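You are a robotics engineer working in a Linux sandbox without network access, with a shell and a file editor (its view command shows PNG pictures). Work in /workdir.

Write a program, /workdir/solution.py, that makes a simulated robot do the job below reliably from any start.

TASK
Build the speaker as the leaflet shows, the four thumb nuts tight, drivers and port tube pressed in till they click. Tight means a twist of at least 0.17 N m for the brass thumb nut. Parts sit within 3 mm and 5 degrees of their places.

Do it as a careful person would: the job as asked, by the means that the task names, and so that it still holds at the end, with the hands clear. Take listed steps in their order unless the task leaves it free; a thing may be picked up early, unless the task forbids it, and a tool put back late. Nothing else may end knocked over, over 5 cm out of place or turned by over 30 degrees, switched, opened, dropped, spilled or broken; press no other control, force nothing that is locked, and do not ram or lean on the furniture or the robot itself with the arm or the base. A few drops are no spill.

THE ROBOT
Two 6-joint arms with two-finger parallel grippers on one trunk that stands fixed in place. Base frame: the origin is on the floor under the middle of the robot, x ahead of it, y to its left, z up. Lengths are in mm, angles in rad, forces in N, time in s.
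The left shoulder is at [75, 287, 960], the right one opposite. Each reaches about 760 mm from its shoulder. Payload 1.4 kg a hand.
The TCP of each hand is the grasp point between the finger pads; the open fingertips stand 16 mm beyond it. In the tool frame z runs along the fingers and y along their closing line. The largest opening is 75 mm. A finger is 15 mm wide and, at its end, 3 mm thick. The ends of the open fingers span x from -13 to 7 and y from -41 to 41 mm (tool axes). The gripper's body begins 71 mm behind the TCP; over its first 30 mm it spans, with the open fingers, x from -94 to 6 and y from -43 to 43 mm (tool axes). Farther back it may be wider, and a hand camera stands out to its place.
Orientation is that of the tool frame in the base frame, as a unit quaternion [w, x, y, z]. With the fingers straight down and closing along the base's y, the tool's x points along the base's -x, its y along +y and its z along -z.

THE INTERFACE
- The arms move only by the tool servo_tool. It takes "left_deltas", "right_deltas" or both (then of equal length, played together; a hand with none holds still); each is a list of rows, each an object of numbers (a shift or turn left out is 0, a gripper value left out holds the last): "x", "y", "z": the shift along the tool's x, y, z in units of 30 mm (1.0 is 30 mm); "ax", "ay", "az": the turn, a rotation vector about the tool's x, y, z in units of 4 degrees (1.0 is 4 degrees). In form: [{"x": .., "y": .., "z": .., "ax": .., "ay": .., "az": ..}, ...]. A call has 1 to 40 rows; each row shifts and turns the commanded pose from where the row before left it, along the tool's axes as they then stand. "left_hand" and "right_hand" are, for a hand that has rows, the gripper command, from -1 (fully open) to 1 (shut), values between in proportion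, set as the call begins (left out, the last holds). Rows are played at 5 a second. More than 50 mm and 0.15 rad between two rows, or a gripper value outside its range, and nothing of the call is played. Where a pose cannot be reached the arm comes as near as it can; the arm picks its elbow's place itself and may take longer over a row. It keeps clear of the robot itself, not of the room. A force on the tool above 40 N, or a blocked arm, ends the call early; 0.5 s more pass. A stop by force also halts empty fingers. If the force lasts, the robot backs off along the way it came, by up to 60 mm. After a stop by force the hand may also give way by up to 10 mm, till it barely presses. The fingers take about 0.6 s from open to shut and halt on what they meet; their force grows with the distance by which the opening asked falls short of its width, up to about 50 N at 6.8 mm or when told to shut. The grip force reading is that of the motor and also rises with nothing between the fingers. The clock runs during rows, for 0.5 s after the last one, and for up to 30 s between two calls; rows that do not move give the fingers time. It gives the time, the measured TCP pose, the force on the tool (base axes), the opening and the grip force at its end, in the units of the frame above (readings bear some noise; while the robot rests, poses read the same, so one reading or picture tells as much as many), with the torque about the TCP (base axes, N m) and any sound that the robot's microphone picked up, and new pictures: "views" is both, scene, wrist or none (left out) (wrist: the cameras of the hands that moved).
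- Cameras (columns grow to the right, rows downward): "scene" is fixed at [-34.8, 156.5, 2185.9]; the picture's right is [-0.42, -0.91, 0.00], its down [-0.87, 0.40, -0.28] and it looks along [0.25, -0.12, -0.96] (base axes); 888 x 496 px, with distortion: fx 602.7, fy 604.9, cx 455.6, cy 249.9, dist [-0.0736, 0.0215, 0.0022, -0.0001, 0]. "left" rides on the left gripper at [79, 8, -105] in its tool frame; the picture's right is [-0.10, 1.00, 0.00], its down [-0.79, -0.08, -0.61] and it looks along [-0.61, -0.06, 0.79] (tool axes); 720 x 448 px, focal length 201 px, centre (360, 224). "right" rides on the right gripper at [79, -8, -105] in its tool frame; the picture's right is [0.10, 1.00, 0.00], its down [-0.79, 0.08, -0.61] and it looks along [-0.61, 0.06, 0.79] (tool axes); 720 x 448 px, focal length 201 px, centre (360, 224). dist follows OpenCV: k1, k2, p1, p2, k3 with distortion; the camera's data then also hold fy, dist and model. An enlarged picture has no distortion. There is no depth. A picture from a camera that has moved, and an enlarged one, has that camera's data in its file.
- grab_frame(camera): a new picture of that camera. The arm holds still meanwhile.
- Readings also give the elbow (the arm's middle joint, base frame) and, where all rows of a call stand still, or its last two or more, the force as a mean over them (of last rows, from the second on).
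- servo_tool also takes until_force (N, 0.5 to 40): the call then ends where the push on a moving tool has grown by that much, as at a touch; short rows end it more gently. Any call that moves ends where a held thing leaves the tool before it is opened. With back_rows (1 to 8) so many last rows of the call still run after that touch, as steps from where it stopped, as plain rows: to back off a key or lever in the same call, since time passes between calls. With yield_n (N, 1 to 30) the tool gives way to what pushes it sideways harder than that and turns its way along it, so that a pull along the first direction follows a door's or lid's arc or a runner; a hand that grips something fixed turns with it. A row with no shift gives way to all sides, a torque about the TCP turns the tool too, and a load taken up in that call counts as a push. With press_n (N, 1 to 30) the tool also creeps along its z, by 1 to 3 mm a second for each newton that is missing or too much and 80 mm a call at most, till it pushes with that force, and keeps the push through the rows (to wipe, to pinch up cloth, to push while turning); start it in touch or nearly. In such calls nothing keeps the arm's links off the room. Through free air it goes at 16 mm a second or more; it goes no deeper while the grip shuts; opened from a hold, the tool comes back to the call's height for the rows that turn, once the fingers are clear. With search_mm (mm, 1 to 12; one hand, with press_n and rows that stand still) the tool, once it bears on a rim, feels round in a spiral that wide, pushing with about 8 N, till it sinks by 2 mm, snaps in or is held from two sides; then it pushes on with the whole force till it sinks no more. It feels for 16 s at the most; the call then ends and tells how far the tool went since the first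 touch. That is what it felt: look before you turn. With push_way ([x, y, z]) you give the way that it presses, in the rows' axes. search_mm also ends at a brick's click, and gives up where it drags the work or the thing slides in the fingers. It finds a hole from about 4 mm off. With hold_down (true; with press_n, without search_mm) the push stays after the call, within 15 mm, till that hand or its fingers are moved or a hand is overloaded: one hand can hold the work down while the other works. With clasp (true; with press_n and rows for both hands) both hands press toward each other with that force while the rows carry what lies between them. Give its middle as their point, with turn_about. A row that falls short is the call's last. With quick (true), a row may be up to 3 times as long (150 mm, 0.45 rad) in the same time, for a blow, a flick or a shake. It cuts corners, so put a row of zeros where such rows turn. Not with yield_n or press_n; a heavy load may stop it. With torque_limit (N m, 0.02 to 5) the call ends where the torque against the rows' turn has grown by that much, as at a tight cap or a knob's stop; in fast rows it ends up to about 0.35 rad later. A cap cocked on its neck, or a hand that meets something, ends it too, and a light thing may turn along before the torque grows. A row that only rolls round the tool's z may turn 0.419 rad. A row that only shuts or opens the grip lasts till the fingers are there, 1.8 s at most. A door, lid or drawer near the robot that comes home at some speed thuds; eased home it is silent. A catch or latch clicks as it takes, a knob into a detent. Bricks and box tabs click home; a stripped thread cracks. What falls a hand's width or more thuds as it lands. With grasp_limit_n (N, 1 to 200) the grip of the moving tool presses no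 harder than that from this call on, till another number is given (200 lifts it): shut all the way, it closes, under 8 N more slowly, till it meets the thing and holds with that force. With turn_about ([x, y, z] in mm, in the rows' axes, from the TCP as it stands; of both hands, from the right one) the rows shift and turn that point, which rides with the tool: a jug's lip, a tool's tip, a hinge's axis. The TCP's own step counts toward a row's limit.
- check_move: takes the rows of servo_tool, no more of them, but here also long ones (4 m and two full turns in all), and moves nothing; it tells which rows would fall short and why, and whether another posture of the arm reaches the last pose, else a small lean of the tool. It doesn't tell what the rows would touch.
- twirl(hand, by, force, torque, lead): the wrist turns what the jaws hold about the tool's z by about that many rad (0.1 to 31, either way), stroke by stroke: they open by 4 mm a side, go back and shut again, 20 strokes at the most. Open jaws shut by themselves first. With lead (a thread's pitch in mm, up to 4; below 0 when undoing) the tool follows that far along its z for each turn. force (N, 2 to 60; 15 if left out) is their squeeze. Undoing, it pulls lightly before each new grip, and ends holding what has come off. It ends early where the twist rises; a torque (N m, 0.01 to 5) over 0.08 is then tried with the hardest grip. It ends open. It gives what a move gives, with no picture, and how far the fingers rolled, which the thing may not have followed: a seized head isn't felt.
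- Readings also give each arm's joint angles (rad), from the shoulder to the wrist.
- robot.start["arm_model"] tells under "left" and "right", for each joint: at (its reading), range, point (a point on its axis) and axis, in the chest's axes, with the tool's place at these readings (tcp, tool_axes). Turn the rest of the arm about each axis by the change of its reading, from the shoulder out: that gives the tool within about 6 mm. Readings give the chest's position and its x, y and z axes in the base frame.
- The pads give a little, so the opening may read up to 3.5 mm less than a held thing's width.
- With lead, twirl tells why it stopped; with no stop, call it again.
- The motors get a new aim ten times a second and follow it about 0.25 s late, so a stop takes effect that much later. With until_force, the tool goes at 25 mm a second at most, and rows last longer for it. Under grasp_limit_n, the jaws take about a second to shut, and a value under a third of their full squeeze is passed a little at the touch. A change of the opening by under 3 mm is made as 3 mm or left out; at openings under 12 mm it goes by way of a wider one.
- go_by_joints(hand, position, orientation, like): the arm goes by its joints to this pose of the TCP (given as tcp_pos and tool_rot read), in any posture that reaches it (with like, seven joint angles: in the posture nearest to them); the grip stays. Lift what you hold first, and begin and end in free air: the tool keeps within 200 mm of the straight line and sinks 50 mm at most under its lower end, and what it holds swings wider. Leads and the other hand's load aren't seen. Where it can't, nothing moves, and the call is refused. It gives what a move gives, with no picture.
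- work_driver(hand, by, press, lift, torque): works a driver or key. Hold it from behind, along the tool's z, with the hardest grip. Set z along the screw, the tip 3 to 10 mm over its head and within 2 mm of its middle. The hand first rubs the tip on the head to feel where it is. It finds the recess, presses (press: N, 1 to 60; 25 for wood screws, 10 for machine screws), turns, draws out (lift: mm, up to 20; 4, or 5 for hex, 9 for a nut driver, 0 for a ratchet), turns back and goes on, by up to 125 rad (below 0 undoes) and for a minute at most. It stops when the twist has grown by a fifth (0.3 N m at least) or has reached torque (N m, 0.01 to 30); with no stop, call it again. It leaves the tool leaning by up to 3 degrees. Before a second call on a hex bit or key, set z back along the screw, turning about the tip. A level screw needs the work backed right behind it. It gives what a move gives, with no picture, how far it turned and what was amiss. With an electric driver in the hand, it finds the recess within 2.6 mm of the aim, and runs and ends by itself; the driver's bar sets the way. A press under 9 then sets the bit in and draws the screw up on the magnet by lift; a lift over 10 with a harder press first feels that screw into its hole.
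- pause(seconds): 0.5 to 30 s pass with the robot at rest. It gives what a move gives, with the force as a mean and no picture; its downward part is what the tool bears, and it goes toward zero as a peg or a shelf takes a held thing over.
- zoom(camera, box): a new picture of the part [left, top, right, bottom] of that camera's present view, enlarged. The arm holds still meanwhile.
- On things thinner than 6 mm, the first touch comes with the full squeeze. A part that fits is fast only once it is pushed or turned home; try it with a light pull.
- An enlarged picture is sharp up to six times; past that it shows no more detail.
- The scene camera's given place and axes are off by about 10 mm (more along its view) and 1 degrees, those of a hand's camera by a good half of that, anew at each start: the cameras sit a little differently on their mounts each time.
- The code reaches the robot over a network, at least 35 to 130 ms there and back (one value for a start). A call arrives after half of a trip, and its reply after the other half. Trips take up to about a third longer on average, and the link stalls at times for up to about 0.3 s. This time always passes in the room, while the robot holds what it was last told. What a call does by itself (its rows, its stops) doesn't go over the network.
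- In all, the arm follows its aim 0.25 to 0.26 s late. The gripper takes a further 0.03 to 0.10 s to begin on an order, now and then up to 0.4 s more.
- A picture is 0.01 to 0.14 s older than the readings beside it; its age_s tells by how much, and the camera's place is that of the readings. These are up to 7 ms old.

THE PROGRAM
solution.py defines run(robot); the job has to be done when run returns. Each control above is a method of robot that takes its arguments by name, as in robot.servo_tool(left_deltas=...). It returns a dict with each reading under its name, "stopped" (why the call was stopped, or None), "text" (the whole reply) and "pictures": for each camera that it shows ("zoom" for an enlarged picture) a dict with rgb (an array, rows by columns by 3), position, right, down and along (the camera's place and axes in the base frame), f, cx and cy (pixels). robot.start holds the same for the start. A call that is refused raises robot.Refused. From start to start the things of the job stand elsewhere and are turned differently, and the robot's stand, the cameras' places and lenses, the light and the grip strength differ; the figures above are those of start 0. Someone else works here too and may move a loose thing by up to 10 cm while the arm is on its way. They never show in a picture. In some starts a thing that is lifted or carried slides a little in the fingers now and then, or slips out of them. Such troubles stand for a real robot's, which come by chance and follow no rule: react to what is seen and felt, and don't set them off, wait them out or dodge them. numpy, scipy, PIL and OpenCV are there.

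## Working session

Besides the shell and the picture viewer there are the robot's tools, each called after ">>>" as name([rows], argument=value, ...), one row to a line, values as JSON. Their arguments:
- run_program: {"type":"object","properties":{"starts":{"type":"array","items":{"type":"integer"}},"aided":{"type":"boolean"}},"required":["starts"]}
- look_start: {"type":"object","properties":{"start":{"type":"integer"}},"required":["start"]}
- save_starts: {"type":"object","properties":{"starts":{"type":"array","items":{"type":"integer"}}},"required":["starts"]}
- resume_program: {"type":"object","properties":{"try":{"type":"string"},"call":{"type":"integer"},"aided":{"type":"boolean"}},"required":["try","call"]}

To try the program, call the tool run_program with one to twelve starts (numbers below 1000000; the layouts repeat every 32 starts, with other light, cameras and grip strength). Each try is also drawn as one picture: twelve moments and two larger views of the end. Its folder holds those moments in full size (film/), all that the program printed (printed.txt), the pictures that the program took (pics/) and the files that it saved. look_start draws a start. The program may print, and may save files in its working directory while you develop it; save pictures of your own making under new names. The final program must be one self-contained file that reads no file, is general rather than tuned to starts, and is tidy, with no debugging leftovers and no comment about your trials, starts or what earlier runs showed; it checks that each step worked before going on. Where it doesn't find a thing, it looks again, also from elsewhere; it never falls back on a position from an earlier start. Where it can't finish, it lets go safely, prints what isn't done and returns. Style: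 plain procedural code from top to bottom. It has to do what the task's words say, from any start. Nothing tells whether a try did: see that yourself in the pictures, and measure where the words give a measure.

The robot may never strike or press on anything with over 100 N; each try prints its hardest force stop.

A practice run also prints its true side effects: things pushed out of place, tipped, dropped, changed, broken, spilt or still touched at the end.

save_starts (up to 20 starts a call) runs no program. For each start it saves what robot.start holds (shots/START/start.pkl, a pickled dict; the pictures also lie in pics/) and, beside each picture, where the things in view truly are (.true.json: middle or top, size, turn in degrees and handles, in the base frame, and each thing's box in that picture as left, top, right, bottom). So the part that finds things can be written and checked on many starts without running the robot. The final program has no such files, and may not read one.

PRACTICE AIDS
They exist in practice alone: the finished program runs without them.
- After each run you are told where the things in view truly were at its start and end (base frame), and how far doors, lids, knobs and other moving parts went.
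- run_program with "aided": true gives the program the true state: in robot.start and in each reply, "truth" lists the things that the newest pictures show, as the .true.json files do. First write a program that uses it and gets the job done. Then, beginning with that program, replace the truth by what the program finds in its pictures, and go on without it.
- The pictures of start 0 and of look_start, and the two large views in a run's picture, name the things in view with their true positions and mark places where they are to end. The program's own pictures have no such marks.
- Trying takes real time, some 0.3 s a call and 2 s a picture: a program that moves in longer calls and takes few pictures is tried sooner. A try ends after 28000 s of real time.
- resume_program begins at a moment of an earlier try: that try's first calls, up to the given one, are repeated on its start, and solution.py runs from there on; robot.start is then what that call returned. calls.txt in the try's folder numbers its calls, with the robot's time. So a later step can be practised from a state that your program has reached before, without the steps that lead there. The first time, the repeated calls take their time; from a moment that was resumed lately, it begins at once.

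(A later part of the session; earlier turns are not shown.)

```bash
cd /workdir && python3 dev/sumry.py 053 2>&1 | head -120
```

```text
053_start242: CAl CRl. PAl.... PAl. BRl. BAl. NUl+~ NUl.. NUr> NUl.7 (#275 lost NU) <#275 thumb nut is not seen at its place> LC---R+ NUl.8 (#377 lost NU) <#377 thumb nut is not seen at its place> LC---R+ NUl.27+ NUr.5+ NUr>+ NUl.12 T T T T WOr <#846 r9 (right hand): held thing left tool; com> (#846 lost WO) LC---R+ WOr>+ WOl.P+ WOr.P TWr.P TUr> TUr~ TUr.5P <#1079 The speaker is built.> 2601s
053_start244: CAl <#41 r6 (left hand): held thing left tool; comm> L CAl CRl. PAl... PAl <#124 damping pad has slid in hand> <#127 r11 (left hand): held thing left tool; com> (#127 lost PA) LC+ PAl> (#144 lost PA) <#144 damping pad is not where it was> LC-R+ PAl> <#182 something is in way at damping pad> L PAl> (#190 lost PA) <#190 damping pad is not where it was> LC-R--RR-R <#276 Giving up: a damping pad was not found> <#279 Not done: damping pad, window brace, baffl> 956s
053_start246: CAl CRl. PAl. <#95 damping pad is off its place> L PAl. PAl. BRl. BAl. NUr~ NUr.. NUr> NUl.7 NUr (#292 lost NU)~C+ NUr..+ NUr>+ NUl... T T T T WOr> WOl.P WOr.P TWl- (#621 lost TW)~C--+ TWr> <#651 r10 (right hand): force on tool passed its> L TWr>~ TWr>+ TWr.P TUr> TUr.P <#763 The speaker is built.> 1835s
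053_start250: CAr CRl> CRl <#73 crossover was missed> (#73 lost CR) LC+ CRr. PAl. PAl. BRl. BAl. NUr.. NUr> NUr... NUr.. NUr.. T T T T WOr.P WOr.P TWr.P TUr> TUr> TUr.P <#621 The speaker is built.> 1434s
053_start251: CAr <#40 r6 (right hand): held thing left tool; com> L CAr CRl. PAl. PAl. BRl.. BAl. NUr.. NUr <#215 thumb nut was missed> (#215 lost NU) LC+ NUr.5+ NUr.5+ NUr <#316 r6 (right hand): held thing left tool; com> (#316 lost NU) LC+ NUr... T T T T WOr.P WOr.P TWr.P TUr> TUr.P <#639 The speaker is built.> 1426s
053_start252: CAl CRl> CRl.. PAl. PAl. BRl. BAl. NUr.. NUr> NUl.8 NUr.. NUr> NUr> NUl.7 T T T T WOr.P WOr.P TWr.P TUr> TUr> TUr....P <#692 The speaker is built.> 1565s
053_start254: CAr CRl. PAl. <#96 damping pad is off its place> L PAl.. PAl.. BRl.. BAl. NUr.. NUr.7 NUr.14 NUr> NUl.8 T T T T WOr.P WOr.P TWr.P TUr> TUr> TUr....P <#727 The speaker is built.> 1574s
053_start255: CAl CRl. PAl. <#92 damping pad is off its place> L PAl> PAl (#116 lost PA) <#116 damping pad is not where it was> LC+ PAl.+ PAl. BRl.. BAl. NUr.... NUr> <#278 r10 (right hand): held thing left tool; co> (#278 lost NU) LC+ NUr>+ NUl.9+ NUr...+ NUr>+ NUl.7 T T T T WOr <#634 r6 (right hand): held thing left tool; com> (#634 lost WO) LC+ WOr.P+ WOr.P TWr.P TUr> TUr> TUr.5P <#819 The speaker is built.> 1919s
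053_start256: CAl CRl. PAl. <#94 damping pad is off its place> L PAl> PAl. <#134 damping pad is off its place> L PAl> PAl. PAl. BRl. BAl.. NUr... NUr> NUl.7 NUr.. NUr> NUl.. T T T T WOr..P WOr.P TWr.P TUr> TUr> TUr.P <#725 The speaker is built.> 1655s
053_start259: CAl CRl. PAl.. PAl. BRl. BAl.. NUr.. NUr... NUr.. NUr>~ NUr> NUl.17 T T T T WOr.P WOr.P TWr.P TUr> TUr.P <#650 The speaker is built.> 1420s
053_start264: <#30 baffle was not found; looking again>RR CAl CRl> CRl. PAl... <#141 damping pad is off its place> L PAl.. <#169 damping pad is off its place> L PAl> PAl... <#215 damping pad is off its place> L PAl. PAl <#248 r11 (left hand): held thing left tool; com> (#248 lost PA) LC+ PAl... <#289 damping pad is off its place> L PAl. BRl.. BAl. NUr... NUr> NUl... NUr.. NUr> NUl.. T T T T WOr> WOl.P WOr.P TWl.P TUr> TUl.P <#831 The speaker is built.> 1863s
053_start266: CAr CRl.. PAl. <#97 damping pad is off its place> L PAr. <#123 damping pad is off its place> L PAr. PAl> PAr.. BRl.11 BAl. NUr.5 NUr~ NUr~ NUr (#347 lost WO) (#347 lost TU)~C---R+C--+ NUr+~ NUr.12 NUr.. NUr>~ NUr~ NUl> NUl.5 T T T t T+ WOr.P WOr.P TWr.P TUr>+ TUr>+ TUr..P <#910 The speaker is built.> 2080s
```

```bash
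cd /workdir && wc -l src/* && cat src/g_survey.py
```

```text
  109 src/a_geometry.py
   86 src/b_kinematics.py
  115 src/c_shapes.py
  227 src/d_kinds.py
  158 src/e_moving.py
  144 src/f_seeing.py
  416 src/g_survey.py
  176 src/h_planning.py
  230 src/i_handling.py
  330 src/j_building.py
 1991 total
# ---------------------------------------------------------------- finding things

# Viewpoints of the right hand (x, y, z, yaw, tilt); the left hand's are their mirror images.
VIEWPOINTS = [(300, -230, 1005, 0, 8), (330, -60, 990, -20, 5), (440, -130, 975, 85, 12), (490, -200, 945, 0, 15),
              (430, -260, 965, -75, 8), (400, -350, 965, 25, 15)]
FINGERTIPS = np.array([6.0, 0.0, 16.0])


def snap(hand, box=(0, 0, *PICTURE)):
    view = take_view(hand, box)
    view.hand, view.opening, view.told = hand, width(hand), view.pose
    locate_view(view)
    return view


def overview():
    """A picture from the fixed camera, with the hands out of the way."""
    park(cell.active)
    return take_view('scene', (0, 0, *cell.scene_size))


def new_thing(kind, pose):
    """A thing gets a place, which is its pose in the cabinet's frame, once it is part of the speaker."""
    thing = Record(kind=kind, pose=pose, place=None, inspected=False, done=False)
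    cell.things.append(thing)
    return thing


def screens(*left_out):
    """The things that may hide another."""
    return [thing for thing in cell.things if thing not in left_out and thing.kind not in (BOARD, CHEST)]


def find_fingertips(view):
    """Where the middle between the fingertips lies in the camera's frame."""
    view = Record(**{**vars(view), 'pose': cell.mounts[view.hand], 'free': np.ones_like(view.free)})
    tips = define('fingertips', [block(-9, 0, -9, 9, 90, 99)], lambda eye, up: [('dark', fingertip_edges(view.opening))])
    guesses = search([view], tips, [shift(*view.pose[:3, 2] * depth) for depth in range(-24, 25, 4)], 14)
    best = max((fit([view], tips, guess, guess, [9, 9, 9, 0.05, 0.05, 0.6]) for guess in guesses), key=lambda found: found.count)
    return apply(inv(view.pose) @ best.pose, FINGERTIPS), best.share


def weigh(info):
    """The matrix that turns a sighting's pose error into standard deviations."""
    floor = np.diag(np.r_[0.5, 0.5, 0.5, 0.0015, 0.0015, 0.0015] ** 2)
    values, vectors = np.linalg.eigh(info @ np.linalg.inv(np.eye(6) + floor @ info))
    return np.sqrt(np.maximum(values, 0))[:, None] * vectors.T


def sighting(view, thing, found):
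    return SimpleNamespace(view=view, thing=thing, seen=inv(view.pose) @ found.pose, axes=view.pose[:3, :3], weights=weigh(found.info))


def calibrate(sightings, views):
    """Find the arms' flaws, and the landmarks' places on the table, that explain all sightings."""
    marks = [thing for thing in cell.things if any(s.thing is thing for s in sightings)]
    which = np.array([[thing is s.thing for thing in marks].index(True) for s in sightings])
    hands = np.array([s.view.hand for s in sightings])
    told, seen, weights = (np.array(values) for values in zip(*[(s.view.told, s.seen, s.weights) for s in sightings]))
    places = np.array([thing.pose for thing in marks])

    def unpack(x):
        flaws = dict(zip(HANDS, FLAWS_USUAL + FLAWS_SPREAD * x[:42].reshape(2, 21)))
        dx, dy, turn = x[42:].reshape(-1, 3).T
        return flaws, shift(dx, dy) @ places @ spin('z', turn)

    def misses(x):
        flaws, poses = unpack(x)
        cameras, tips = told.copy(), []
        for hand in set(hands):
            cameras[hands == hand] = true_camera(hand, flaws[hand], told[hands == hand])
            tips.append((apply(inv(true_mount(hand, flaws[hand])), FINGERTIPS) - cell.fingertips[hand]) / 0.2)
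        errors = (weights @ twist_between(poses[which], cameras @ seen)[..., None])[..., 0]
        errors /= (1 + (errors ** 2).sum(1, keepdims=True) / 20) ** 0.35
        return np.r_[errors.ravel(), np.ravel(tips), x[:42]]

    start = np.r_[((np.array([cell.flaws[hand] for hand in HANDS]) - FLAWS_USUAL) / FLAWS_SPREAD).ravel(), np.zeros(3 * len(marks))]
    cell.flaws, poses = unpack(least_squares(misses, start, max_nfev=25, ftol=1e-4).x)
    for thing, pose in zip(marks, poses):
        thing.pose = pose
    for view in views:
        locate_view(view)


def sight(view, thing, span, tilt):
    """A sighting of a landmark that may be off by that many mm and degrees, or None."""
    others = screens(thing)
    guesses = search([view], thing.kind, thing.pose @ spin('z', np.array([-1, 0, 1]) * tilt), span, others, 2)
    reaches = (span / 3, span / 5, 8, 5, 3, 2) if span > 24 else (5, 3, 2)
    fits = [fit([view], thing.kind, guess, guess, [span] * 3 + [tilt] * 3, others, reaches) for guess in guesses]
    best = max(fits, key=lambda found: found.count)
    return sighting(view, thing, best) if best.count > 50 and best.share > 0.4 else None


def table_grid(z):
    return np.stack(np.broadcast_arrays(*np.mgrid[170:800:4, -680:680:4], z), -1).astype(float)


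def guess_board(view):
    """Where the board on the camera's own side lies, going by the front part of its green surface. The cabinet is a bluer green."""
    grid = table_grid(BOARD_TOP)
    pixels = to_pixels(view, grid)
    green, yellow = (lookup(shade(view, colour), pixels)[..., 0] for colour in ('green', 'yellow'))
    usable = in_sight(view, pixels) & (grid[..., 1] * FEET[view.hand][1, 3] > 0) & (yellow > -0.2)
    patch = np.float32(usable & (green > np.percentile(green[usable], 95) - 0.17))
    cover = cv2.blur(patch, (67, 20), borderType=cv2.BORDER_CONSTANT)
    score = cover - np.pad(cover, ((20, 0), (0, 0)))[:-20] + 0.5 * np.pad(cover, ((0, 15), (0, 0)))[15:]
    return shift(*grid[np.unravel_index(score.argmax(), score.shape)] + (114, 0, 0))


def support(points, others=()):
    """The height of the surface under these points: the table, a board, or the floor of one of the other things."""
    height = np.full(np.shape(points)[:-1], TABLE)
    for thing in (*cell.boards, *others):
        if thing.kind.floor:
            over = (np.abs(apply(inv(thing.pose), points)[..., :2]) < thing.kind.floor[:2]).all(-1)
            height = np.where(over, np.maximum(height, thing.pose[2, 3] + thing.kind.floor[2]), height)
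    return height


def fallen(kind):
    """Whether a part of this kind has been missed, so that it may lie anywhere and anyhow."""
    return kind.name in cell.lost


def last_seen(kind):
    return cell.lost.get(kind.name, cell.boards[kind.symmetry is ROUND].pose)


def plan_view(views, grid, colour):
    """The shade that most views show at these places."""
    plans = []
    for view in views:
        pixels = to_pixels(view, grid)
        steep = unit(view.pose[:3, 3] - grid)[..., 2] > 110 / view.f
        plan = np.ma.masked_array(lookup(shade(view, colour), pixels)[..., 0], ~(in_sight(view, pixels) & on_table(grid) & steep))
        plans.append(plan - np.ma.median(plan))
    return np.float32(np.ma.median(np.ma.stack(plans), 0).filled(0))


def on_table(points):
    right = cell.boards[1].pose[:3, 3]
    return ((points[..., :2] > (cell.table_front + 10, right[1] - 250)) & (points[..., :2] < (right[0] + 280, cell.wall - 110))).all(-1)


def patches(plan, grid, kind, free, least):
    """The free places at which a plan view shows a patch of this kind's size, the clearest first."""
    half = int(kind.size / 4) + 6
    headings = np.arange(0, 180, 7.5) if kind.size > 100 else np.zeros(1)
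    scores = []
    for turn in headings:
        outer = apply(spin('z', turn) @ kind.rests[0], kind.points) if kind.size > 100 else ring(0.5 * kind.size + 3, 0)
        inner = cv2.fillConvexPoly(np.zeros((2 * half + 1,) * 2, 'float32'), cv2.convexHull(np.int32(outer[:, 1::-1] / 4 + half + 0.5)), 1)
        around = cv2.dilate(inner, np.ones((11, 11))) - cv2.dilate(inner, np.ones((3, 3)))
        scores.append(cv2.filter2D(plan, -1, inner / inner.sum() - around / around.sum(), borderType=cv2.BORDER_CONSTANT))
    score, turn = np.max(scores, 0) * free, headings[np.argmax(scores, 0)]
    peaks = (score == ndimage.maximum_filter(score, half)) & (score > least)
    order = np.argsort(-score[peaks])[:12]
    return list(shift(*grid[peaks][order].T) @ spin('z', turn[peaks][order]))


def ground(kind):
    """A grid on the surfaces on which a thing of this kind may lie, and which of its places are free."""
    grid = table_grid(support(table_grid(0), screens() if fallen(kind) else ()))
    heights = height_map(standing(), 0 if fallen(kind) else 4)[tuple((grid[..., :2] - MAP_CORNER).astype(int).transpose(2, 0, 1))]
    return grid, on_table(grid) & (heights < grid[..., 2] + 13)


def contrast(views, grid):
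    """How much these places differ from their surroundings, in any way."""
    plans = [plan_view(views, grid, colour) * weight for colour, weight in (('green', 2), ('wood', 1), ('light', 1))]
    return np.minimum(sum(np.abs(plan - ndimage.median_filter(plan, 31)) for plan in plans), 1)


def likely_places(views, kind, near, radius):
    """Places that show this kind's colour; after a fall, also places that stand out in any way."""
    grid, free = ground(kind)
    free &= np.linalg.norm(grid[..., :2] - near[:2], axis=-1) < radius
    colour, height = kind.colour
    top = grid + height * UP
    places = patches(np.maximum(plan_view(views, top, colour), -0.25), top, kind, free, 0)
    return places + (patches(contrast(views, grid + 16 * UP), grid + 16 * UP, kind, free, 0) if fallen(kind) else [])


def changed_places(kind):
    """Poses for a thing of this kind at the places where something has appeared since the last overview."""
    view, before = overview(), cell.overview.smooth
    offsets = [board.pose - refit([view], board, 60, [60, 60, 1, 0.1, 0.1, 2]).pose for board in cell.boards]
    view.pose[:3, 3] += np.mean(offsets, 0)[:3, 3]
    change = cv2.GaussianBlur(view.smooth - before * np.median(view.smooth / before, (0, 1)), (0, 0), 1)
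    change = np.abs(change).max(-1) / (view.smooth + before + 100).mean(-1)
    grid, free = ground(kind)
    plan = np.minimum(12 * lookup(change, to_pixels(view, grid + 16 * UP)), contrast([view], grid + 16 * UP))
    return [place @ kind.rests[0] for place in patches(plan, grid, kind, free, 0.12)]


def best_views(views, point, count):
    usable = [view for view in views if in_sight(view, to_pixels(view, point + block(-12, 12, -12, 12, 0, 0))).all()
              and unhidden(point[None], view.pose[:3, 3], screens())[0]]
    return sorted(usable, key=lambda view: np.linalg.norm((view.pose[:3, 3] - point) * (1.5, 1.5, 1)) / view.f)[:count]


def evidence(found):
    """The edge points that were found, less those that were not."""
    return 2 * found.count - found.shown


def recognise(views, kind, place, span, others):
    """The best fit of a kind of thing, resting in any of its ways near a place."""
    floor = shift(z=support(place[:3, 3], others if fallen(kind) else ()) - place[2, 3]) @ place
    guesses = search(views, kind, floor @ kind.rests, span, others, 4) + search(views, kind, floor @ kind.rests[:1], span, others, 1)
    guesses += search(views, kind, floor @ kind.spills, span, others, 8) if fallen(kind) else []
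    fits = [fit(views, kind, guess, guess, [15, 15, 5, 8, 8, 15], others) for guess in guesses]
    return max(fits, key=evidence if fallen(kind) else lambda found: found.share + 0.04 * (found.pose[2, 2] > 0.98))


def refit(views, thing, span, spread, axes=np.eye(3)):
    """The best fit of a thing near where it is thought to be."""
    others = screens(thing)
    turn = [0] if thing.kind.symmetry is ROUND or span < 4 else [-spread[5] / 2, 0, spread[5] / 2]
    guesses = [thing.pose, *search(views, thing.kind, thing.pose @ spin('z', turn), span, others, 1)]
    fits = [fit(views, thing.kind, guess, thing.pose, spread, others, axes=axes) for guess in guesses]
    return max(fits, key=lambda found: found.count)


def find(views, kind, near, radius):
    """The poses in which the views show a thing of this kind that is not known yet, the likeliest first."""
    heights, ranked = height_map(standing(), 0), []
    for place in likely_places(views, kind, near, radius):
        close = best_views(views, place[:3, 3], 3)
        found = close and recognise(close, kind, place, min(0.4 * kind.size + 4, 24), screens())
        if not found or found.share < (0.42 if kind is CABINET else 0.5 if fallen(kind) else 0.58):
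            continue
        if np.median(headroom(heights, shift(*apply(found.pose, kind.points).T), np.zeros((1, 3)))) >= 0:
            weight = found.count / (1 + np.linalg.norm(found.pose[:2, 3] - near[:2]) / 300) if fallen(kind) else 1
            ranked.append((weight * found.share ** 2, found.pose))
            if found.share > 0.7 and not fallen(kind):
                break
    return [pose for _, pose in sorted(ranked, key=lambda entry: -entry[0])]


def sight_all(views, things, span, tilt):
    return [seen for view in views for thing in things if (seen := sight(view, thing, span, tilt))]


def find_leaflet(views):
    """The leaflet stands behind the boards."""
    behind = np.mean([board.pose[0, 3] for board in cell.boards]) + 205
    near = best_views(views, np.array([behind + 20, 50, TABLE + 40]), 5)
    guesses = product(shift(behind, np.arange(-200, 301, 100), TABLE), spin('z', [-8, -4, 0, 4, 8]))
    fits = [fit(near, LEAFLET, guess, guess, [40, 40, 3, 1, 1, 8], screens(), (20, 12, 8, 5, 3, 2))
            for guess in search(near, LEAFLET, guesses, 60, screens(), 4)]
    return max(fits, key=lambda found: found.count)


def learn_arms(views):
    """Find the boards, the cabinet and the baffle, and calibrate both arms on them. The boards tell where the table ends."""
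    own = {hand: [view for view in views if view.hand == hand] for hand in HANDS}
    cell.boards = [new_thing(BOARD, guess_board(own[hand][0])) for hand in HANDS]
    sightings = []
    for number, pair in enumerate(zip(*own.values())):
        for view, board in zip(pair, cell.boards):
            sightings += sight_all([view], [board], 36 if number else 60, 3 if number else 6)
        calibrate(sightings, views)
    for hand, board in zip(HANDS, cell.boards[::-1]):
        sightings += sight_all(own[hand][:2], [board], 60, 3)
    calibrate(sightings, views)
    left, right = (board.pose[:3, 3] for board in cell.boards)
    cell.table_front, cell.wall = min(left[0], right[0]) - 205, right[1] + 968
    for kind, near, z in ((CABINET, (left + right) / 2, RIM), (BAFFLE, left, BOARD_TOP + 26)):
        poses = find(views, kind, near, 260)
        if not poses:
            raise Trouble(f'the {kind.name} was not found')
        new_thing(kind, level(poses[0], z))
    for span in (20, 8):
        sightings = sight_all(views, cell.things[-4:], span, 1)
        calibrate(sightings, views)
    cell.cabinet, cell.speaker_known = cell.things[-2], True
    cell.cabinet.place = np.eye(4)


def look_round(hand, aside):
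    """Take wide pictures of the table from all of a hand's viewpoints, shifted that far toward the middle."""
    side = -np.sign(FEET[hand][1, 3])
    views = []
    for x, y, z, yaw, tilt in VIEWPOINTS:
        travel(hand, stance(x - aside / 2, side * (y + aside), z, side * yaw, tilt), 0 if hand in cell.fingertips else None)
        if hand not in cell.fingertips:
            cell.fingertips[hand], _ = find_fingertips(snap(hand, (270, 160, 450, 272)))
            cell.flaws[hand][15:18] = FINGERTIPS - apply(cell.mounts[hand], cell.fingertips[hand])
            grip(hand, 0)
        views.append(snap(hand))
    return views


def parts(kind):
    return [thing for thing in cell.things if thing.kind is kind]


def loose(kind):
    return [thing for thing in parts(kind) if thing.place is None]


def missing():
    return [kind for kind, step in STEPS.items() for _ in range(len(step.places) - len(parts(kind)))]


def forget(thing):
    cell.things.remove(thing)
    cell.lost[thing.kind.name] = level(shift(*middle(thing) - thing.pose[:3, 3]) @ thing.pose, TABLE)


def landmark():
    """The part of the speaker that shows best where it stands."""
    return next((thing for thing in parts(BAFFLE) if thing.place is not None), cell.cabinet)


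def put_speaker(pose):
    """Note the pose of the speaker's landmark, and so of all its parts."""
    origin = pose @ inv(landmark().place)
    for thing in cell.things:
        if thing.place is not None:
            thing.pose = origin @ thing.place


def level_speaker():
    """Drop the slight lean that close looks have added up to."""
    mark = landmark()
    put_speaker(level(mark.pose, support(mark.pose[:3, 3]) + RIM - TABLE + mark.place[2, 3]))


def views_of(views, thing):
    top = apply(thing.pose, thing.kind.points)[:, 2].max()
    return best_views(views, np.r_[middle(thing)[:2], top + 2], 3)


def find_speaker(views):
    """Look for the speaker where it stood, then all round there. Tells whether it was found."""
    mark = landmark()
    close = views_of(views, mark)
    others = [thing for thing in screens() if thing.place is None]
    for turns, span in (([0], 12), (np.arange(-90, 91, 6), 110)):
        guesses = search(close, mark.kind, mark.pose @ spin('z', turns), span, others, 6) if close else []
        for guess in guesses:
            found = fit(close, mark.kind, guess, guess, [15, 15, 2, 0.5, 0.5, 8], others, (14, 8, 5, 3, 2))
            if found.share > 0.55:
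                put_speaker(found.pose)
                return True
    return False


def take_stock(views):
    """Follow the loose parts, and forget those that are not where they were."""
    for thing in [thing for kind in STEPS for thing in loose(kind)]:
        close = [view for view in views_of(views, thing) if np.linalg.norm(view.pose[:3, 3] - middle(thing)) < 330]
        if close:
            found = refit(close, thing, 12, [8, 8, 1, 1, 1, 6])
            if found.shown > 30 and found.count < 0.4 * found.shown:
                forget(thing)
            elif found.share > 0.55 and gap(found.pose, thing.pose)[0] > 3:
                thing.pose = found.pose


def rounds(near):
    """The order in which to look round for something near a point: the hand, and how far aside."""
    hands = sorted(HANDS, key=lambda hand: np.linalg.norm(FEET[hand][:3, 3] - near))
    return [(hand, aside) for aside in (30, -25) for hand in hands]


def look_again():
    """See where the speaker and the loose parts are, from more and more places until the speaker is found."""
    views = [snap(cell.active)]
    for hand, aside in [(None, 0), *rounds(middle(cell.cabinet))]:
        views += look_round(hand, aside) if hand else []
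        cell.speaker_known = find_speaker(views) or cell.speaker_known
        if cell.speaker_known:
            return take_stock(views)
    raise Trouble('the speaker was not found')


def start_up(robot):
    cell.robot, cell.readings, cell.sounds = robot, dict(robot.start), ''
    cell.lenses, cell.scene_size = robot.start['pictures'], robot.start['pictures']['scene']['rgb'].shape[1::-1]
    cell.mounts = {hand: inv(read_tool(hand)) @ camera_of(cell.lenses[hand]) for hand in HANDS}
    cell.flaws = {hand: FLAWS_USUAL.copy() for hand in HANDS}
    cell.aims = {hand: read_tool(hand) for hand in HANDS}
    cell.lags = {hand: np.zeros(6) for hand in HANDS}
    cell.things, cell.fingertips, cell.held, cell.active, cell.bad_grasps, cell.lost = [], {}, None, 'right', [], {}
    new_thing(CHEST, np.eye(4))


def find_everything(views):
    learn_arms(views)
    new_thing(LEAFLET, find_leaflet(views).pose)
    holder = cell.boards[0].pose @ BRACE_HOLDER
    found = recognise(best_views(views, holder[:3, 3], 3), BRACE, holder, 15, screens())
    if found.share > 0.55:
        new_thing(BRACE, found.pose)
    for kind in missing():
        for pose in find(views, kind, last_seen(kind)[:3, 3], 340)[:1]:
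            new_thing(kind, pose)
    cell.overview = overview()


def survey():
    for aside in (0, 30, -25):
        try:
            find_everything(look_round('left', aside) + look_round('right', aside))
            break
        except SETBACKS as trouble:
            print(f'{trouble}; looking again')
            del cell.things[1:]
    else:
        raise Defeat('the work place was not recognised')
```

```bash
cd /workdir && cat src/i_handling.py
```

```text
# ---------------------------------------------------------------- looking closely, taking and setting down

def look(hand, thing, margin=8.0):
    """An enlarged picture of a thing and what lies round it."""
    lens = cell.lenses[hand]
    mount = true_mount(hand, cell.flaws[hand])
    if cell.held:
        cell.held.pose = tool(hand) @ cell.in_hand
    points = apply(thing.pose, np.vstack(thing.kind.solids))
    wide = SimpleNamespace(pose=tool(hand) @ mount, f=lens['f'], centre=np.array([lens['cx'], lens['cy']]))
    pixels = np.clip(to_pixels(wide, np.vstack([points + offset for offset in block(*[-margin, margin] * 2, 0, 0)])), 0, PICTURE)
    size = PICTURE * np.clip((np.ptp(pixels, axis=0) / PICTURE).max(), 1 / 6, 1)
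    corner = np.clip((pixels.min(0) + pixels.max(0) - size) / 2, 0, PICTURE - size)
    view = snap(hand, (*corner, *(corner + size)))
    view.tool = view.pose @ inv(mount)
    if cell.held:
        cell.held.pose = view.tool @ cell.in_hand
    return view


def check_speaker(hand, span=3):
    """Look at the speaker and correct the poses of all its parts."""
    mark = landmark()
    found = refit([look(hand, mark)], mark, span, [span, span, 1.5, 0.4, 0.4, span / 2])
    if found.share < 0.5:
        cell.speaker_known = find_speaker([snap(hand)])
        raise Trouble('the speaker is not where it was')
    put_speaker(found.pose)


def viewpoints(thing):
    """The tool's poses for a close look at a part, the camera's places, and how good the view is from each."""
    at, points, others = middle(thing), apply(thing.pose, thing.kind.points[::9]), screens(thing)
    tools = product(shift(*at), shift(z=[0, 90]), turns(24), spin('y', 180 - np.array([-10, 5, 20, 35, 48])), shift(z=-60 - thing.kind.size))
    eyes = apply(tools, cell.mounts['left'][:3, 3] * (1, 0, 1))
    worth = 0.001 + np.array([unhidden(points, eye, others).mean() ** 2 for eye in eyes])
    return tools, eyes, worth / np.linalg.norm(eyes - at, axis=1) ** 3


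def inspect(thing):
    """Look at a part from close by and from three sides, to see how it lies. Tells whether it is there."""
    kind, at, others, views = thing.kind, middle(thing), screens(thing), []
    tools, eyes, worth = viewpoints(thing)
    for _ in range(3):
        hand, choice = best_of(tools, 60, worth)
        if hand is None:
            return False
        travel(hand, tools[choice], 60)
        views.append(look(hand, thing, 30))
        worth *= 1.01 - np.exp(-((eyes - eyes[choice]) ** 2).sum(1) / 130 ** 2)
    seats = cell.cabinet.pose @ shift(z=STEPS[kind].rests) @ STEPS[kind].places
    guesses = [thing.pose, *(seat for seat in seats if np.linalg.norm(seat[:2, 3] - at[:2]) < 30)]
    guesses += [recognise([view], kind, shift(*at) @ spin('z', heading(thing.pose)), max(22, kind.size / 2), others).pose for view in views]
    trials = []
    for thing.pose in guesses:
        trials.append([refit([view], thing, 8, [4, 4, 3, 2, 2, 2]) for view in views])
    fits = max(trials, key=lambda fits: sum(map(evidence, fits)))
    best = max(fits, key=evidence).pose
    new = all(np.linalg.norm(middle(other) - apply(best, kind.middle)) > 0.7 * kind.size for other in parts(kind) if other is not thing)
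    thing.inspected = new and np.median([found.share for found in fits]) > (0.62 if kind is BAFFLE else 0.45)
    thing.pose = best if thing.inspected else guesses[0]
    return thing.inspected


def follow_leads(kind, poses):
    """Inspect these poses until a part of this kind is found at one. Tells whether it was."""
    for pose in poses:
        thing = new_thing(kind, pose)
        try:
            if inspect(thing):
                return True
        finally:
            if not thing.inspected:
                cell.things.remove(thing)
    return False


def find_again(kind):
    """Look for a missing part where the overview has changed and where it was last seen, then from more and more places."""
    last, views, tried = last_seen(kind), [], []
    near = last[:3, 3]
    if follow_leads(kind, changed_places(kind)[:2] + [level(last, support(near, screens())) @ kind.rests[0]] * fallen(kind)):
        return
    for hand, aside in rounds(near):
        views += look_round(hand, aside)
        leads = [pose for pose in find(views, kind, near, 500) if all(gap(pose, old)[0] > 15 for old in tried)][:3]
        if follow_leads(kind, leads):
            return
        tried += leads


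def find_missing():
    """Look for the parts that are missing, then note how the table looks."""
    for kind in missing():
        find_again(kind)
    cell.overview = overview()


def check(hand, thing):
    """Look closely at a loose part and correct its pose. Tells whether enough of it was in sight."""
    view = look(hand, thing, 14)
    found = refit([view], thing, 12, [8, 8, 3, 6, 6, 8])
    if not thing.inspected:
        other = recognise([view], thing.kind, shift(*middle(thing)), 12, screens(thing))
        found = other if other.share > found.share + 0.06 else found
    there = found.count > 0.5 * found.shown + 3
    if found.shown < (25 if there else 50):
        return False
    if not there:
        forget(thing)
        raise Trouble(f'the {thing.kind.name} is not where it was')
    upright = level(found.pose, support(found.pose[:3, 3]) + thing.kind.rests[0][2, 3])
    if np.all(np.less(gap(found.pose, upright), (6, 16))):
        other = fit([view], thing.kind, found.pose, upright, [8, 8, 1, 0.4, 0.4, 6], screens(thing))
        found = other if other.share > 0.75 * found.share else found
    thing.pose = found.pose
    return True


def holding(hand):
    return -5 < width(hand) - cell.span < 7 and cell.readings[hand + '_grasp_force'] > 2


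def check_hold(hand):
    """Look at the held part and correct its pose in the hand. Tells whether it was seen there."""
    if not holding(hand):
        raise Trouble(f'the {cell.held.kind.name} is not in the hand')
    view = look(hand, cell.held, 12)
    found = refit([view], cell.held, 3, [2, 0.5, 2, 1.5, 3, 1.5], view.tool[:3, :3])
    if found.share < 0.55:
        slid = refit([view], cell.held, 9, [8, 0.8, 8, 2, 15, 2], view.tool[:3, :3])
        found = slid if slid.share > found.share + 0.04 else found
    if found.share > 0.43:
        cell.held.pose, cell.in_hand = found.pose, inv(view.tool) @ found.pose
    return found.share > 0.43


def fits_between(hand, goal, opening, least, *left_out):
    """Whether the hand can still be at a pose that has changed since it was planned."""
    return leeway(hand, goal) > -2 and arm_room(hand, height_map(standing(*left_out), 1), goal[None], hand_points(opening))[0] > least


def take(thing, plan, force=200):
    """Pick a thing up. Tells whether it did, which it does not where things have moved since the plan was made."""
    hand = plan.hand
    grasp = plan.relabel @ plan.grasp
    planned = thing.pose @ grasp
    travel(hand, shift(z=HOVER) @ planned, opening=plan.opening)
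    known = len(missing())
    take_stock([snap(hand)])
    if thing not in cell.things or len(missing()) > known:
        return False
    if thing is cell.cabinet:
        check_speaker(hand, 12)
    elif not check(hand, thing) and not thing.inspected:
        if not inspect(thing):
            forget(thing)
        return False
    goal = thing.pose @ grasp
    if np.any(np.greater(gap(goal, planned), (15, 15))):
        return False
    cell.bad_grasps.append(goal)
    if not fits_between(hand, goal, plan.opening, plan.least - 6, thing):
        return False
    come_down(hand, goal, HOVER - 8, pace=9)
    if gap(tool(hand), goal)[0] > 6:
        raise Trouble(f'something is in the way at the {thing.kind.name}')
    grip(hand, 0, force)
    thing.pose = thing.pose @ plan.relabel
    cell.held, cell.span, cell.taken_from, cell.in_hand = thing, plan.span, thing.pose, inv(tool(hand)) @ thing.pose
    cell.in_hand[1, 3] = inv(plan.grasp)[1, 3]
    if not holding(hand):
        raise Trouble(f'the {thing.kind.name} was missed')
    push(hand, shift(z=HOVER) @ goal, pace=12)
    note_lag(hand)
    if not holding(hand):
        raise Trouble(f'the {thing.kind.name} has slipped out of the hand')
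    return True


def let_go(hand, gape, rise, back=0.0):
    """Take the strain off the arm, part the jaws, draw them back and go up."""
    here = tool(hand)
    cell.lags[hand] *= 0
    push(hand, here)
    thing, cell.held = cell.held, None
    thing.pose, thing.inspected = here @ cell.in_hand, False
    grip(hand, min(cell.span + gape, 75))
    push(hand, *(shift(z=[0, 8, rise]) @ here @ shift(z=-back)), pace=12)


def set_down(hand, pose):
    """Put the held thing on the table or a board."""
    thing = cell.held
    travel(hand, shift(z=25) @ pose @ inv(cell.in_hand))
    if thing is not cell.cabinet:
        check_hold(hand)
    push(hand, shift(z=6) @ pose @ inv(cell.in_hand))
    cell.lags[hand] *= 0
    push(hand, shift(z=-3) @ pose @ inv(cell.in_hand), pace=3)
    let_go(hand, 10, HOVER - 10, 15)
    if thing is cell.cabinet:
        put_speaker(pose)
        check_speaker(hand, 15)
    else:
        found = recognise([look(hand, thing, 25)], thing.kind, level(shift(*middle(thing)) @ spin('z', heading(pose)), TABLE), 14, screens(thing))
        thing.pose = found.pose if found.share > 0.5 else thing.pose


def get_clear():
    """After trouble: put down what is still held, free the fingers and go up."""
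    hand = cell.active
    if cell.held and holding(hand):
        push(hand, shift(z=HOVER + 25) @ tool(hand), pace=10)
        renew_aim(hand)
        return set_down(hand, plan_stop(hand))
    if cell.held and cell.held.kind is CABINET:
        put_speaker(level(tool(hand) @ cell.in_hand, RIM))
        cell.speaker_known = False
    elif cell.held:
        cell.held.pose = tool(hand) @ cell.in_hand
        forget(cell.held)
    cell.held = None
    cell.lags[hand] *= 0
    if cell.readings[hand + '_grasp_force'] > 2:
        grip(hand, min(width(hand) + 10, 75))
    push(hand, shift(z=max(900 - tool(hand)[2, 3], 10)) @ tool(hand), pace=12)
    renew_aim(hand)
```

```bash
cd /workdir && cat src/j_building.py
```

```text
# ---------------------------------------------------------------- the steps of the leaflet

ASIDES = np.mgrid[-5:5:41j, -5:5:41j].reshape(2, -1).T
ATTEMPTS = 24
STUD_TOUCH, NUT_SEAT, PITCH = 5.9, 27.0, 1.0
SNUG, TIGHT = 0.25, 0.42
PRESS_OPENINGS = {WOOFER: 47, TWEETER: 30, TUBE: 26}
GIVE = np.array([0.7, 0.7, 0.7, 4.0, 4.0, 4.0])  # degrees per N m


def over(place, height):
    """The tool's pose that holds the part that high over its place in the cabinet."""
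    return cell.cabinet.pose @ shift(z=height) @ place @ inv(cell.in_hand)


def off_place(hand, place):
    """How far the middle of the held part is from its place, along the cabinet's axes."""
    centre = cell.held.kind.middle
    return apply(inv(cell.cabinet.pose) @ tool(hand) @ cell.in_hand, centre) - apply(place, centre)


def line_up(hand, place, height, within):
    for more in np.arange(5) * 0.2:
        settle(hand, over(place, height))
        if np.hypot(*off_place(hand, place)[:2]) < within + more:
            break


def look_and_line_up(hand, step, place):
    if not check_hold(hand) or not fits_between(hand, over(place, step.rests), cell.span, -6):
        raise Trouble(f'the {step.kind.name} has slid in the hand')
    settle(hand, over(place, step.engages[0] + 4))
    check_speaker(hand)


def sink(hand, step, place):
    """Push a part that has engaged on down to where it rests. Tells whether it got there."""
    for extra in (0, 4, 8):
        push(hand, over(place, (step.rests or -3) - extra), pace=6)
        if off_place(hand, place)[2] < step.rests + np.clip((step.engages[1] - step.rests) / 3, 2.4, 5):
            return True
        check_hold(hand)
    return False


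def feel_stud(hand, step, place):
    """Touch a stud's top with the rim of the nut's hub. Gives the place, corrected along the line of sight by the height that was felt."""
    pose = inv(cell.cabinet.pose) @ tool(hand)
    aside = shift(*4.5 * unit(pose[:2, 1])) @ place
    line_up(hand, aside, step.engages[0] + 5, 1.5)
    push(hand, over(aside, step.engages[0] - 9), pace=2.5)
    error = off_place(hand, place)[2] - STUD_TOUCH
    push(hand, over(aside, step.engages[0] + 9), pace=12, rest=0)
    ray = place[:3, 3] - apply(pose, cell.mounts[hand][:3, 3])
    slope = unit(ray[:2]) * min(np.hypot(*ray[:2]) / -ray[2], 0.85)
    return shift(*-error * slope, error) @ place if abs(error) < 4.5 else place


def odds_left(step, tried):
    """What a failed try with the part at this offset leaves of the odds of each aside. How deep the brace got tells in which direction it is off."""
    along, across = np.exp(-((ASIDES - tried[:2]) / step.within) ** 2).T
    if step.kind is not BRACE:
        return 1 - 0.55 * along * across
    return (1 - 0.55 * along) * (0.5 + across ** 0.3) if tried[2] < np.mean(step.engages) else 1 - 0.55 * across


def enter(hand, step, place):
    """Lower the held part gently where it is likeliest to go in, and so on, until it sinks to where it rests."""
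    top, bottom = step.engages
    chance, drift = (1 + (ASIDES ** 2).sum(1) / 8) ** -2.5, np.zeros(2)
    for peck in range(24):
        aside = shift(*ASIDES[chance.argmax()] - drift)
        if peck % 4 == 0:
            look_and_line_up(hand, step, aside @ place)
            goal = feel_stud(hand, step, place) if step.kind is NUT else place
        aim = aside @ goal
        if peck % 4 or step.kind is NUT or np.hypot(*off_place(hand, aim)[:2]) > step.within:
            line_up(hand, aim, top + 4, step.within)
        first = off_place(hand, goal)
        push(hand, over(aim, bottom - step.lead), pace=2.5)
        if step.kind is BRACE:
            first = off_place(hand, goal)
            drift += 0.25 * (first[:2] - aside[:2, 3] - drift)
        if step.wiggle and off_place(hand, goal)[2] > bottom - 2.5:
            push(hand, *(over(aim @ spin('z', side * step.wiggle), bottom - step.lead) for side in (1, -1, 0)), pace=2)
        last = off_place(hand, goal)
        if last[2] < bottom - 2.5 and sink(hand, step, goal):
            return
        if not holding(hand):
            break
        chance *= odds_left(step, first) * odds_left(step, last)
        push(hand, over(aim, top + 8), pace=12, rest=0)
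    raise Trouble(f'the {step.kind.name} does not go in')


def confirm(hand, thing, place, slack):
    """See that a part that was let go sits at its place."""
    thing.pose = cell.cabinet.pose @ place
    if thing.kind is not BAFFLE:
        check_speaker(hand)
        thing.pose = cell.cabinet.pose @ place
    view = look(hand, thing)
    seated = refit([view], thing, 3, [3, 3, 0.3, 0.3, 0.3, 3])
    found = refit([view], thing, 9, [6, 6, 4, 8, 8, 8])
    found = seated if seated.share > 0.8 * found.share else found
    if found.share < 0.4:
        forget(thing)
        raise Trouble(f'the {thing.kind.name} is not seen at its place')
    if np.any(np.greater(gap(found.pose, thing.pose), (slack, 5))):
        thing.pose, thing.place, thing.inspected = found.pose, None, True
        raise Trouble(f'the {thing.kind.name} is off its place')
    thing.place = place


def fit_in(hand, step, place):
    """Bring the held part to its place in the speaker."""
    thing = cell.held
    clear = max(step.engages[0], -apply(place, thing.kind.points)[:, 2].min()) + 20
    travel(hand, over(place, clear))
    check_speaker(hand, 8)
    enter(hand, step, place)
    let_go(hand, step.gape, 55 - min(place[2, 3], 0) / 2)
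    confirm(hand, thing, place, step.slack)


def bring(step, place):
    """Move the best placed loose part one stage on toward a place. Tells whether it is there."""
    goal = cell.cabinet.pose @ shift(z=step.rests) @ place
    plans = []
    for thing in sorted(loose(step.kind), key=lambda thing: gap(thing.pose, goal)[0]):
        if fallen(step.kind) and not thing.inspected and not inspect(thing):
            forget(thing)
            return False
        plans.append((plan_move(thing, goal[None], step.gape), thing))
        if plans[-1][0].merit > 0.1:
            break
    plan, thing = max(plans, key=lambda entry: entry[0].merit)
    if plan.ease < 0.03 or plan.merit <= 0:
        plan = plan_rough(thing) or plan
    if plan.merit <= 0:
        forget(thing)
        raise Trouble(f'no way was found to bring a {step.kind.name} to its place')
    place = place @ inv(goal) @ plan.goal
    if not take(thing, plan, step.force):
        return False
    if plan.final:
        fit_in(plan.hand, step, place)
    else:
        set_down(plan.hand, plan.goal)
    cell.bad_grasps.pop()
    return plan.final


def bring_cabinet():
    """Move the cabinet one stage on toward where the whole job is in reach. Tells whether it is there."""
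    find_missing()
    plan = plan_cabinet()
    if plan is None or plan.merit <= 0:
        return True
    if take(cell.cabinet, plan):
        set_down(plan.hand, plan.goal)
        cell.bad_grasps.pop()
    return False


def look_over(pad):
    """A pad lies loose between its ribs. Before the cabinet is closed, see that it has stayed there."""
    tools, _, worth = viewpoints(pad)
    hand, choice = best_of(tools, 60, worth)
    if hand is None:
        raise Trouble('a damping pad is out of sight')
    travel(hand, tools[choice], 60)
    check_speaker(hand, 8)
    confirm(hand, pad, pad.place, 3.2)
    return True


def come_to_nut(hand, nut, grasp):
    travel(hand, shift(z=25) @ nut.pose @ grasp, opening=NUT_OPENING)
    check_speaker(hand, 8)
    if refit([look(hand, nut)], nut, 4, [3, 3, 2, 1, 1, 1]).share < 0.4:
        forget(nut)
        raise Trouble('a thumb nut is gone from its stud')
    settle(hand, nut.pose @ grasp)


def run_down(hand, nut, arc):
    """Turn a nut stroke by stroke until it bites. Its thread also gives a jolt as it catches, which does not count."""
    come_to_nut(hand, nut, arc[0])
    for _ in range(int(8 * 48 / len(arc))):
        tools, to_go = nut.pose @ arc, nut.place[2, 3] - NUT_SEAT
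        bites = push(hand, tools[0], *tools[::2], pace=32, opening=0, rest=0, quick=True, torque_limit=SNUG if to_go < 4.5 else 2.5 * SNUG)
        reached = gap(tools, tool(hand))[1].argmin()
        nut.place = shift(z=-min(reached / 48 * PITCH, to_go)) @ nut.place
        nut.pose = cell.cabinet.pose @ nut.place
        if bites:
            break
        push(hand, tools[reached], *tools[reached:0:-3], tools[0], pace=48, opening=NUT_OPENING, rest=0, quick=True)
    grip(hand, NUT_OPENING)
    push(hand, shift(z=25) @ tool(hand), pace=12, rest=0)
    renew_aim(hand)


def tighten(nut):
    """Run a nut down, then turn it on in small steps, reading the twist at rest. Tells whether it is tight."""
    hand, arc = plan_arc(nut)
    run_down(hand, nut, arc)
    come_to_nut(hand, nut, arc[0])
    grip(hand, 0)
    for grasp in arc[1:9]:
        push(hand, nut.pose @ grasp, pace=10, rest=2)
        nut.done = cell.readings[hand + '_wrist_torque'][2] > TIGHT
        if nut.done:
            break
    grip(hand, NUT_OPENING)
    push(hand, shift(z=30) @ tool(hand), pace=12)
    found = refit([look(hand, nut)], nut, 4, [3, 3, 3, 1, 1, 1])
    nut.done &= (inv(cell.cabinet.pose) @ found.pose)[2, 3] < NUT_SEAT + 2.5
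    return nut.done


def bear_down(hand, goal):
    """Press the fingertips down at this pose, harder and harder until something clicks. Each joint is led by as much as it gives way.
    Tells where along the closing line the load lay."""
    heights = apply(links(joints_for(hand, goal) + np.vstack([np.eye(6), np.zeros(6)]))[-1], (0, 0, 16))[:, 2]
    levers = np.degrees(heights[6] - heights[:6]) / 1000
    settle(hand, shift(z=7) @ goal)
    for force in (3, *range(12, 46, 4)):
        servo(hand, aims_for(hand, [goal], GIVE * levers * force), 5.0)
        load, torque = cell.readings[hand + '_force'][2], cell.readings[hand + '_wrist_torque'] @ goal[:3, 0]
        if 'snap' in cell.sounds or load > 29 or gap(tool(hand), goal)[0] > 9:
            break
    push(hand, goal, shift(z=35) @ goal, pace=12)
    return -1000 * torque / max(load, 15)


def press_home(thing):
    """Press on a part's flange with both fingertips. Where only one bore on it, move over and press again. Tells whether it clicked."""
    opening = PRESS_OPENINGS[thing.kind]
    grasps = product(ROUND, spin('y', 180 - np.array([0, 5, 10, 15, 20, 30])), shift(z=-16))
    tools = thing.pose @ grasps
    hand, choice = best_of(shift(z=4) @ tools, opening, luck(tools) / (1 + ((tilt_of(tools) - 10) / 8) ** 2), thing)
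    if hand is None:
        raise Trouble(f'the {thing.kind.name} is out of reach')
    travel(hand, shift(z=22) @ tools[choice], opening)
    check_speaker(hand, 5)
    goal, cell.sounds = thing.pose @ grasps[choice], ''
    aside = bear_down(hand, goal)
    if 'snap' not in cell.sounds:
        cell.bad_grasps.append(goal)
        bear_down(hand, goal @ shift(y=aside / 6))
    thing.done = 'snap' in cell.sounds
    return thing.done


def part_at(step, place):
    return next((thing for thing in parts(step.kind) if thing.place is not None and np.abs(thing.place - place)[:2, 3].max() < 1), None)


def fill(step, place):
    """One attempt at getting a part to a place. Tells whether it is there."""
    find_missing()
    if not loose(step.kind):
        raise Defeat(f'a {step.kind.name} was not found')
    return bring(step, place)


def finish(step, place):
    """One attempt at making sure of the part at a place. Tells whether it is done."""
    thing = part_at(step, place)
    if thing is None:
        fill(step, place)
        return False
    return {PAD: look_over, NUT: tighten}.get(step.kind, press_home)(thing)


def persist(attempt, *arguments):
    """Repeat an attempt until it works; after trouble, get clear and look round first."""
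    upset = False
    for _ in range(ATTEMPTS):
        try:
            if upset:
                get_clear()
                look_again()
                upset = False
            level_speaker()
            if attempt(*arguments):
                return
        except SETBACKS as trouble:
            print(f'{trouble}; trying again')
            upset = True
    raise Defeat(f'it did not work in {ATTEMPTS} attempts')


def build():
    persist(bring_cabinet)
    for step in STEPS.values():
        for place in step.places:
            persist(fill, step, place)
            if step.kind in PRESS_OPENINGS:
                persist(finish, step, place)
        if step.kind is BRACE:
            for place in STEPS[PAD].places:
                persist(finish, STEPS[PAD], place)
        if step.kind is NUT:
            for place in sorted(step.places, key=lambda place: (cell.cabinet.pose @ place)[1, 3]):
                persist(finish, step, place)


def not_done():
    """The leaflet's steps that are still open."""
    return [step.kind.name for step in STEPS.values() for place in step.places
            if not (thing := part_at(step, place)) or step.kind.symmetry is ROUND and not thing.done]


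def run(robot):
    start_up(robot)
    try:
        survey()
        build()
    except (Defeat, *SETBACKS) as reason:
        print(f'Giving up: {reason}')
    for _ in range(3):
        try:
            get_clear()
            park(cell.active)
            break
        except SETBACKS as trouble:
            print(trouble)
    print('Not done: ' + ', '.join(not_done()) if not_done() else 'The speaker is built.')
```

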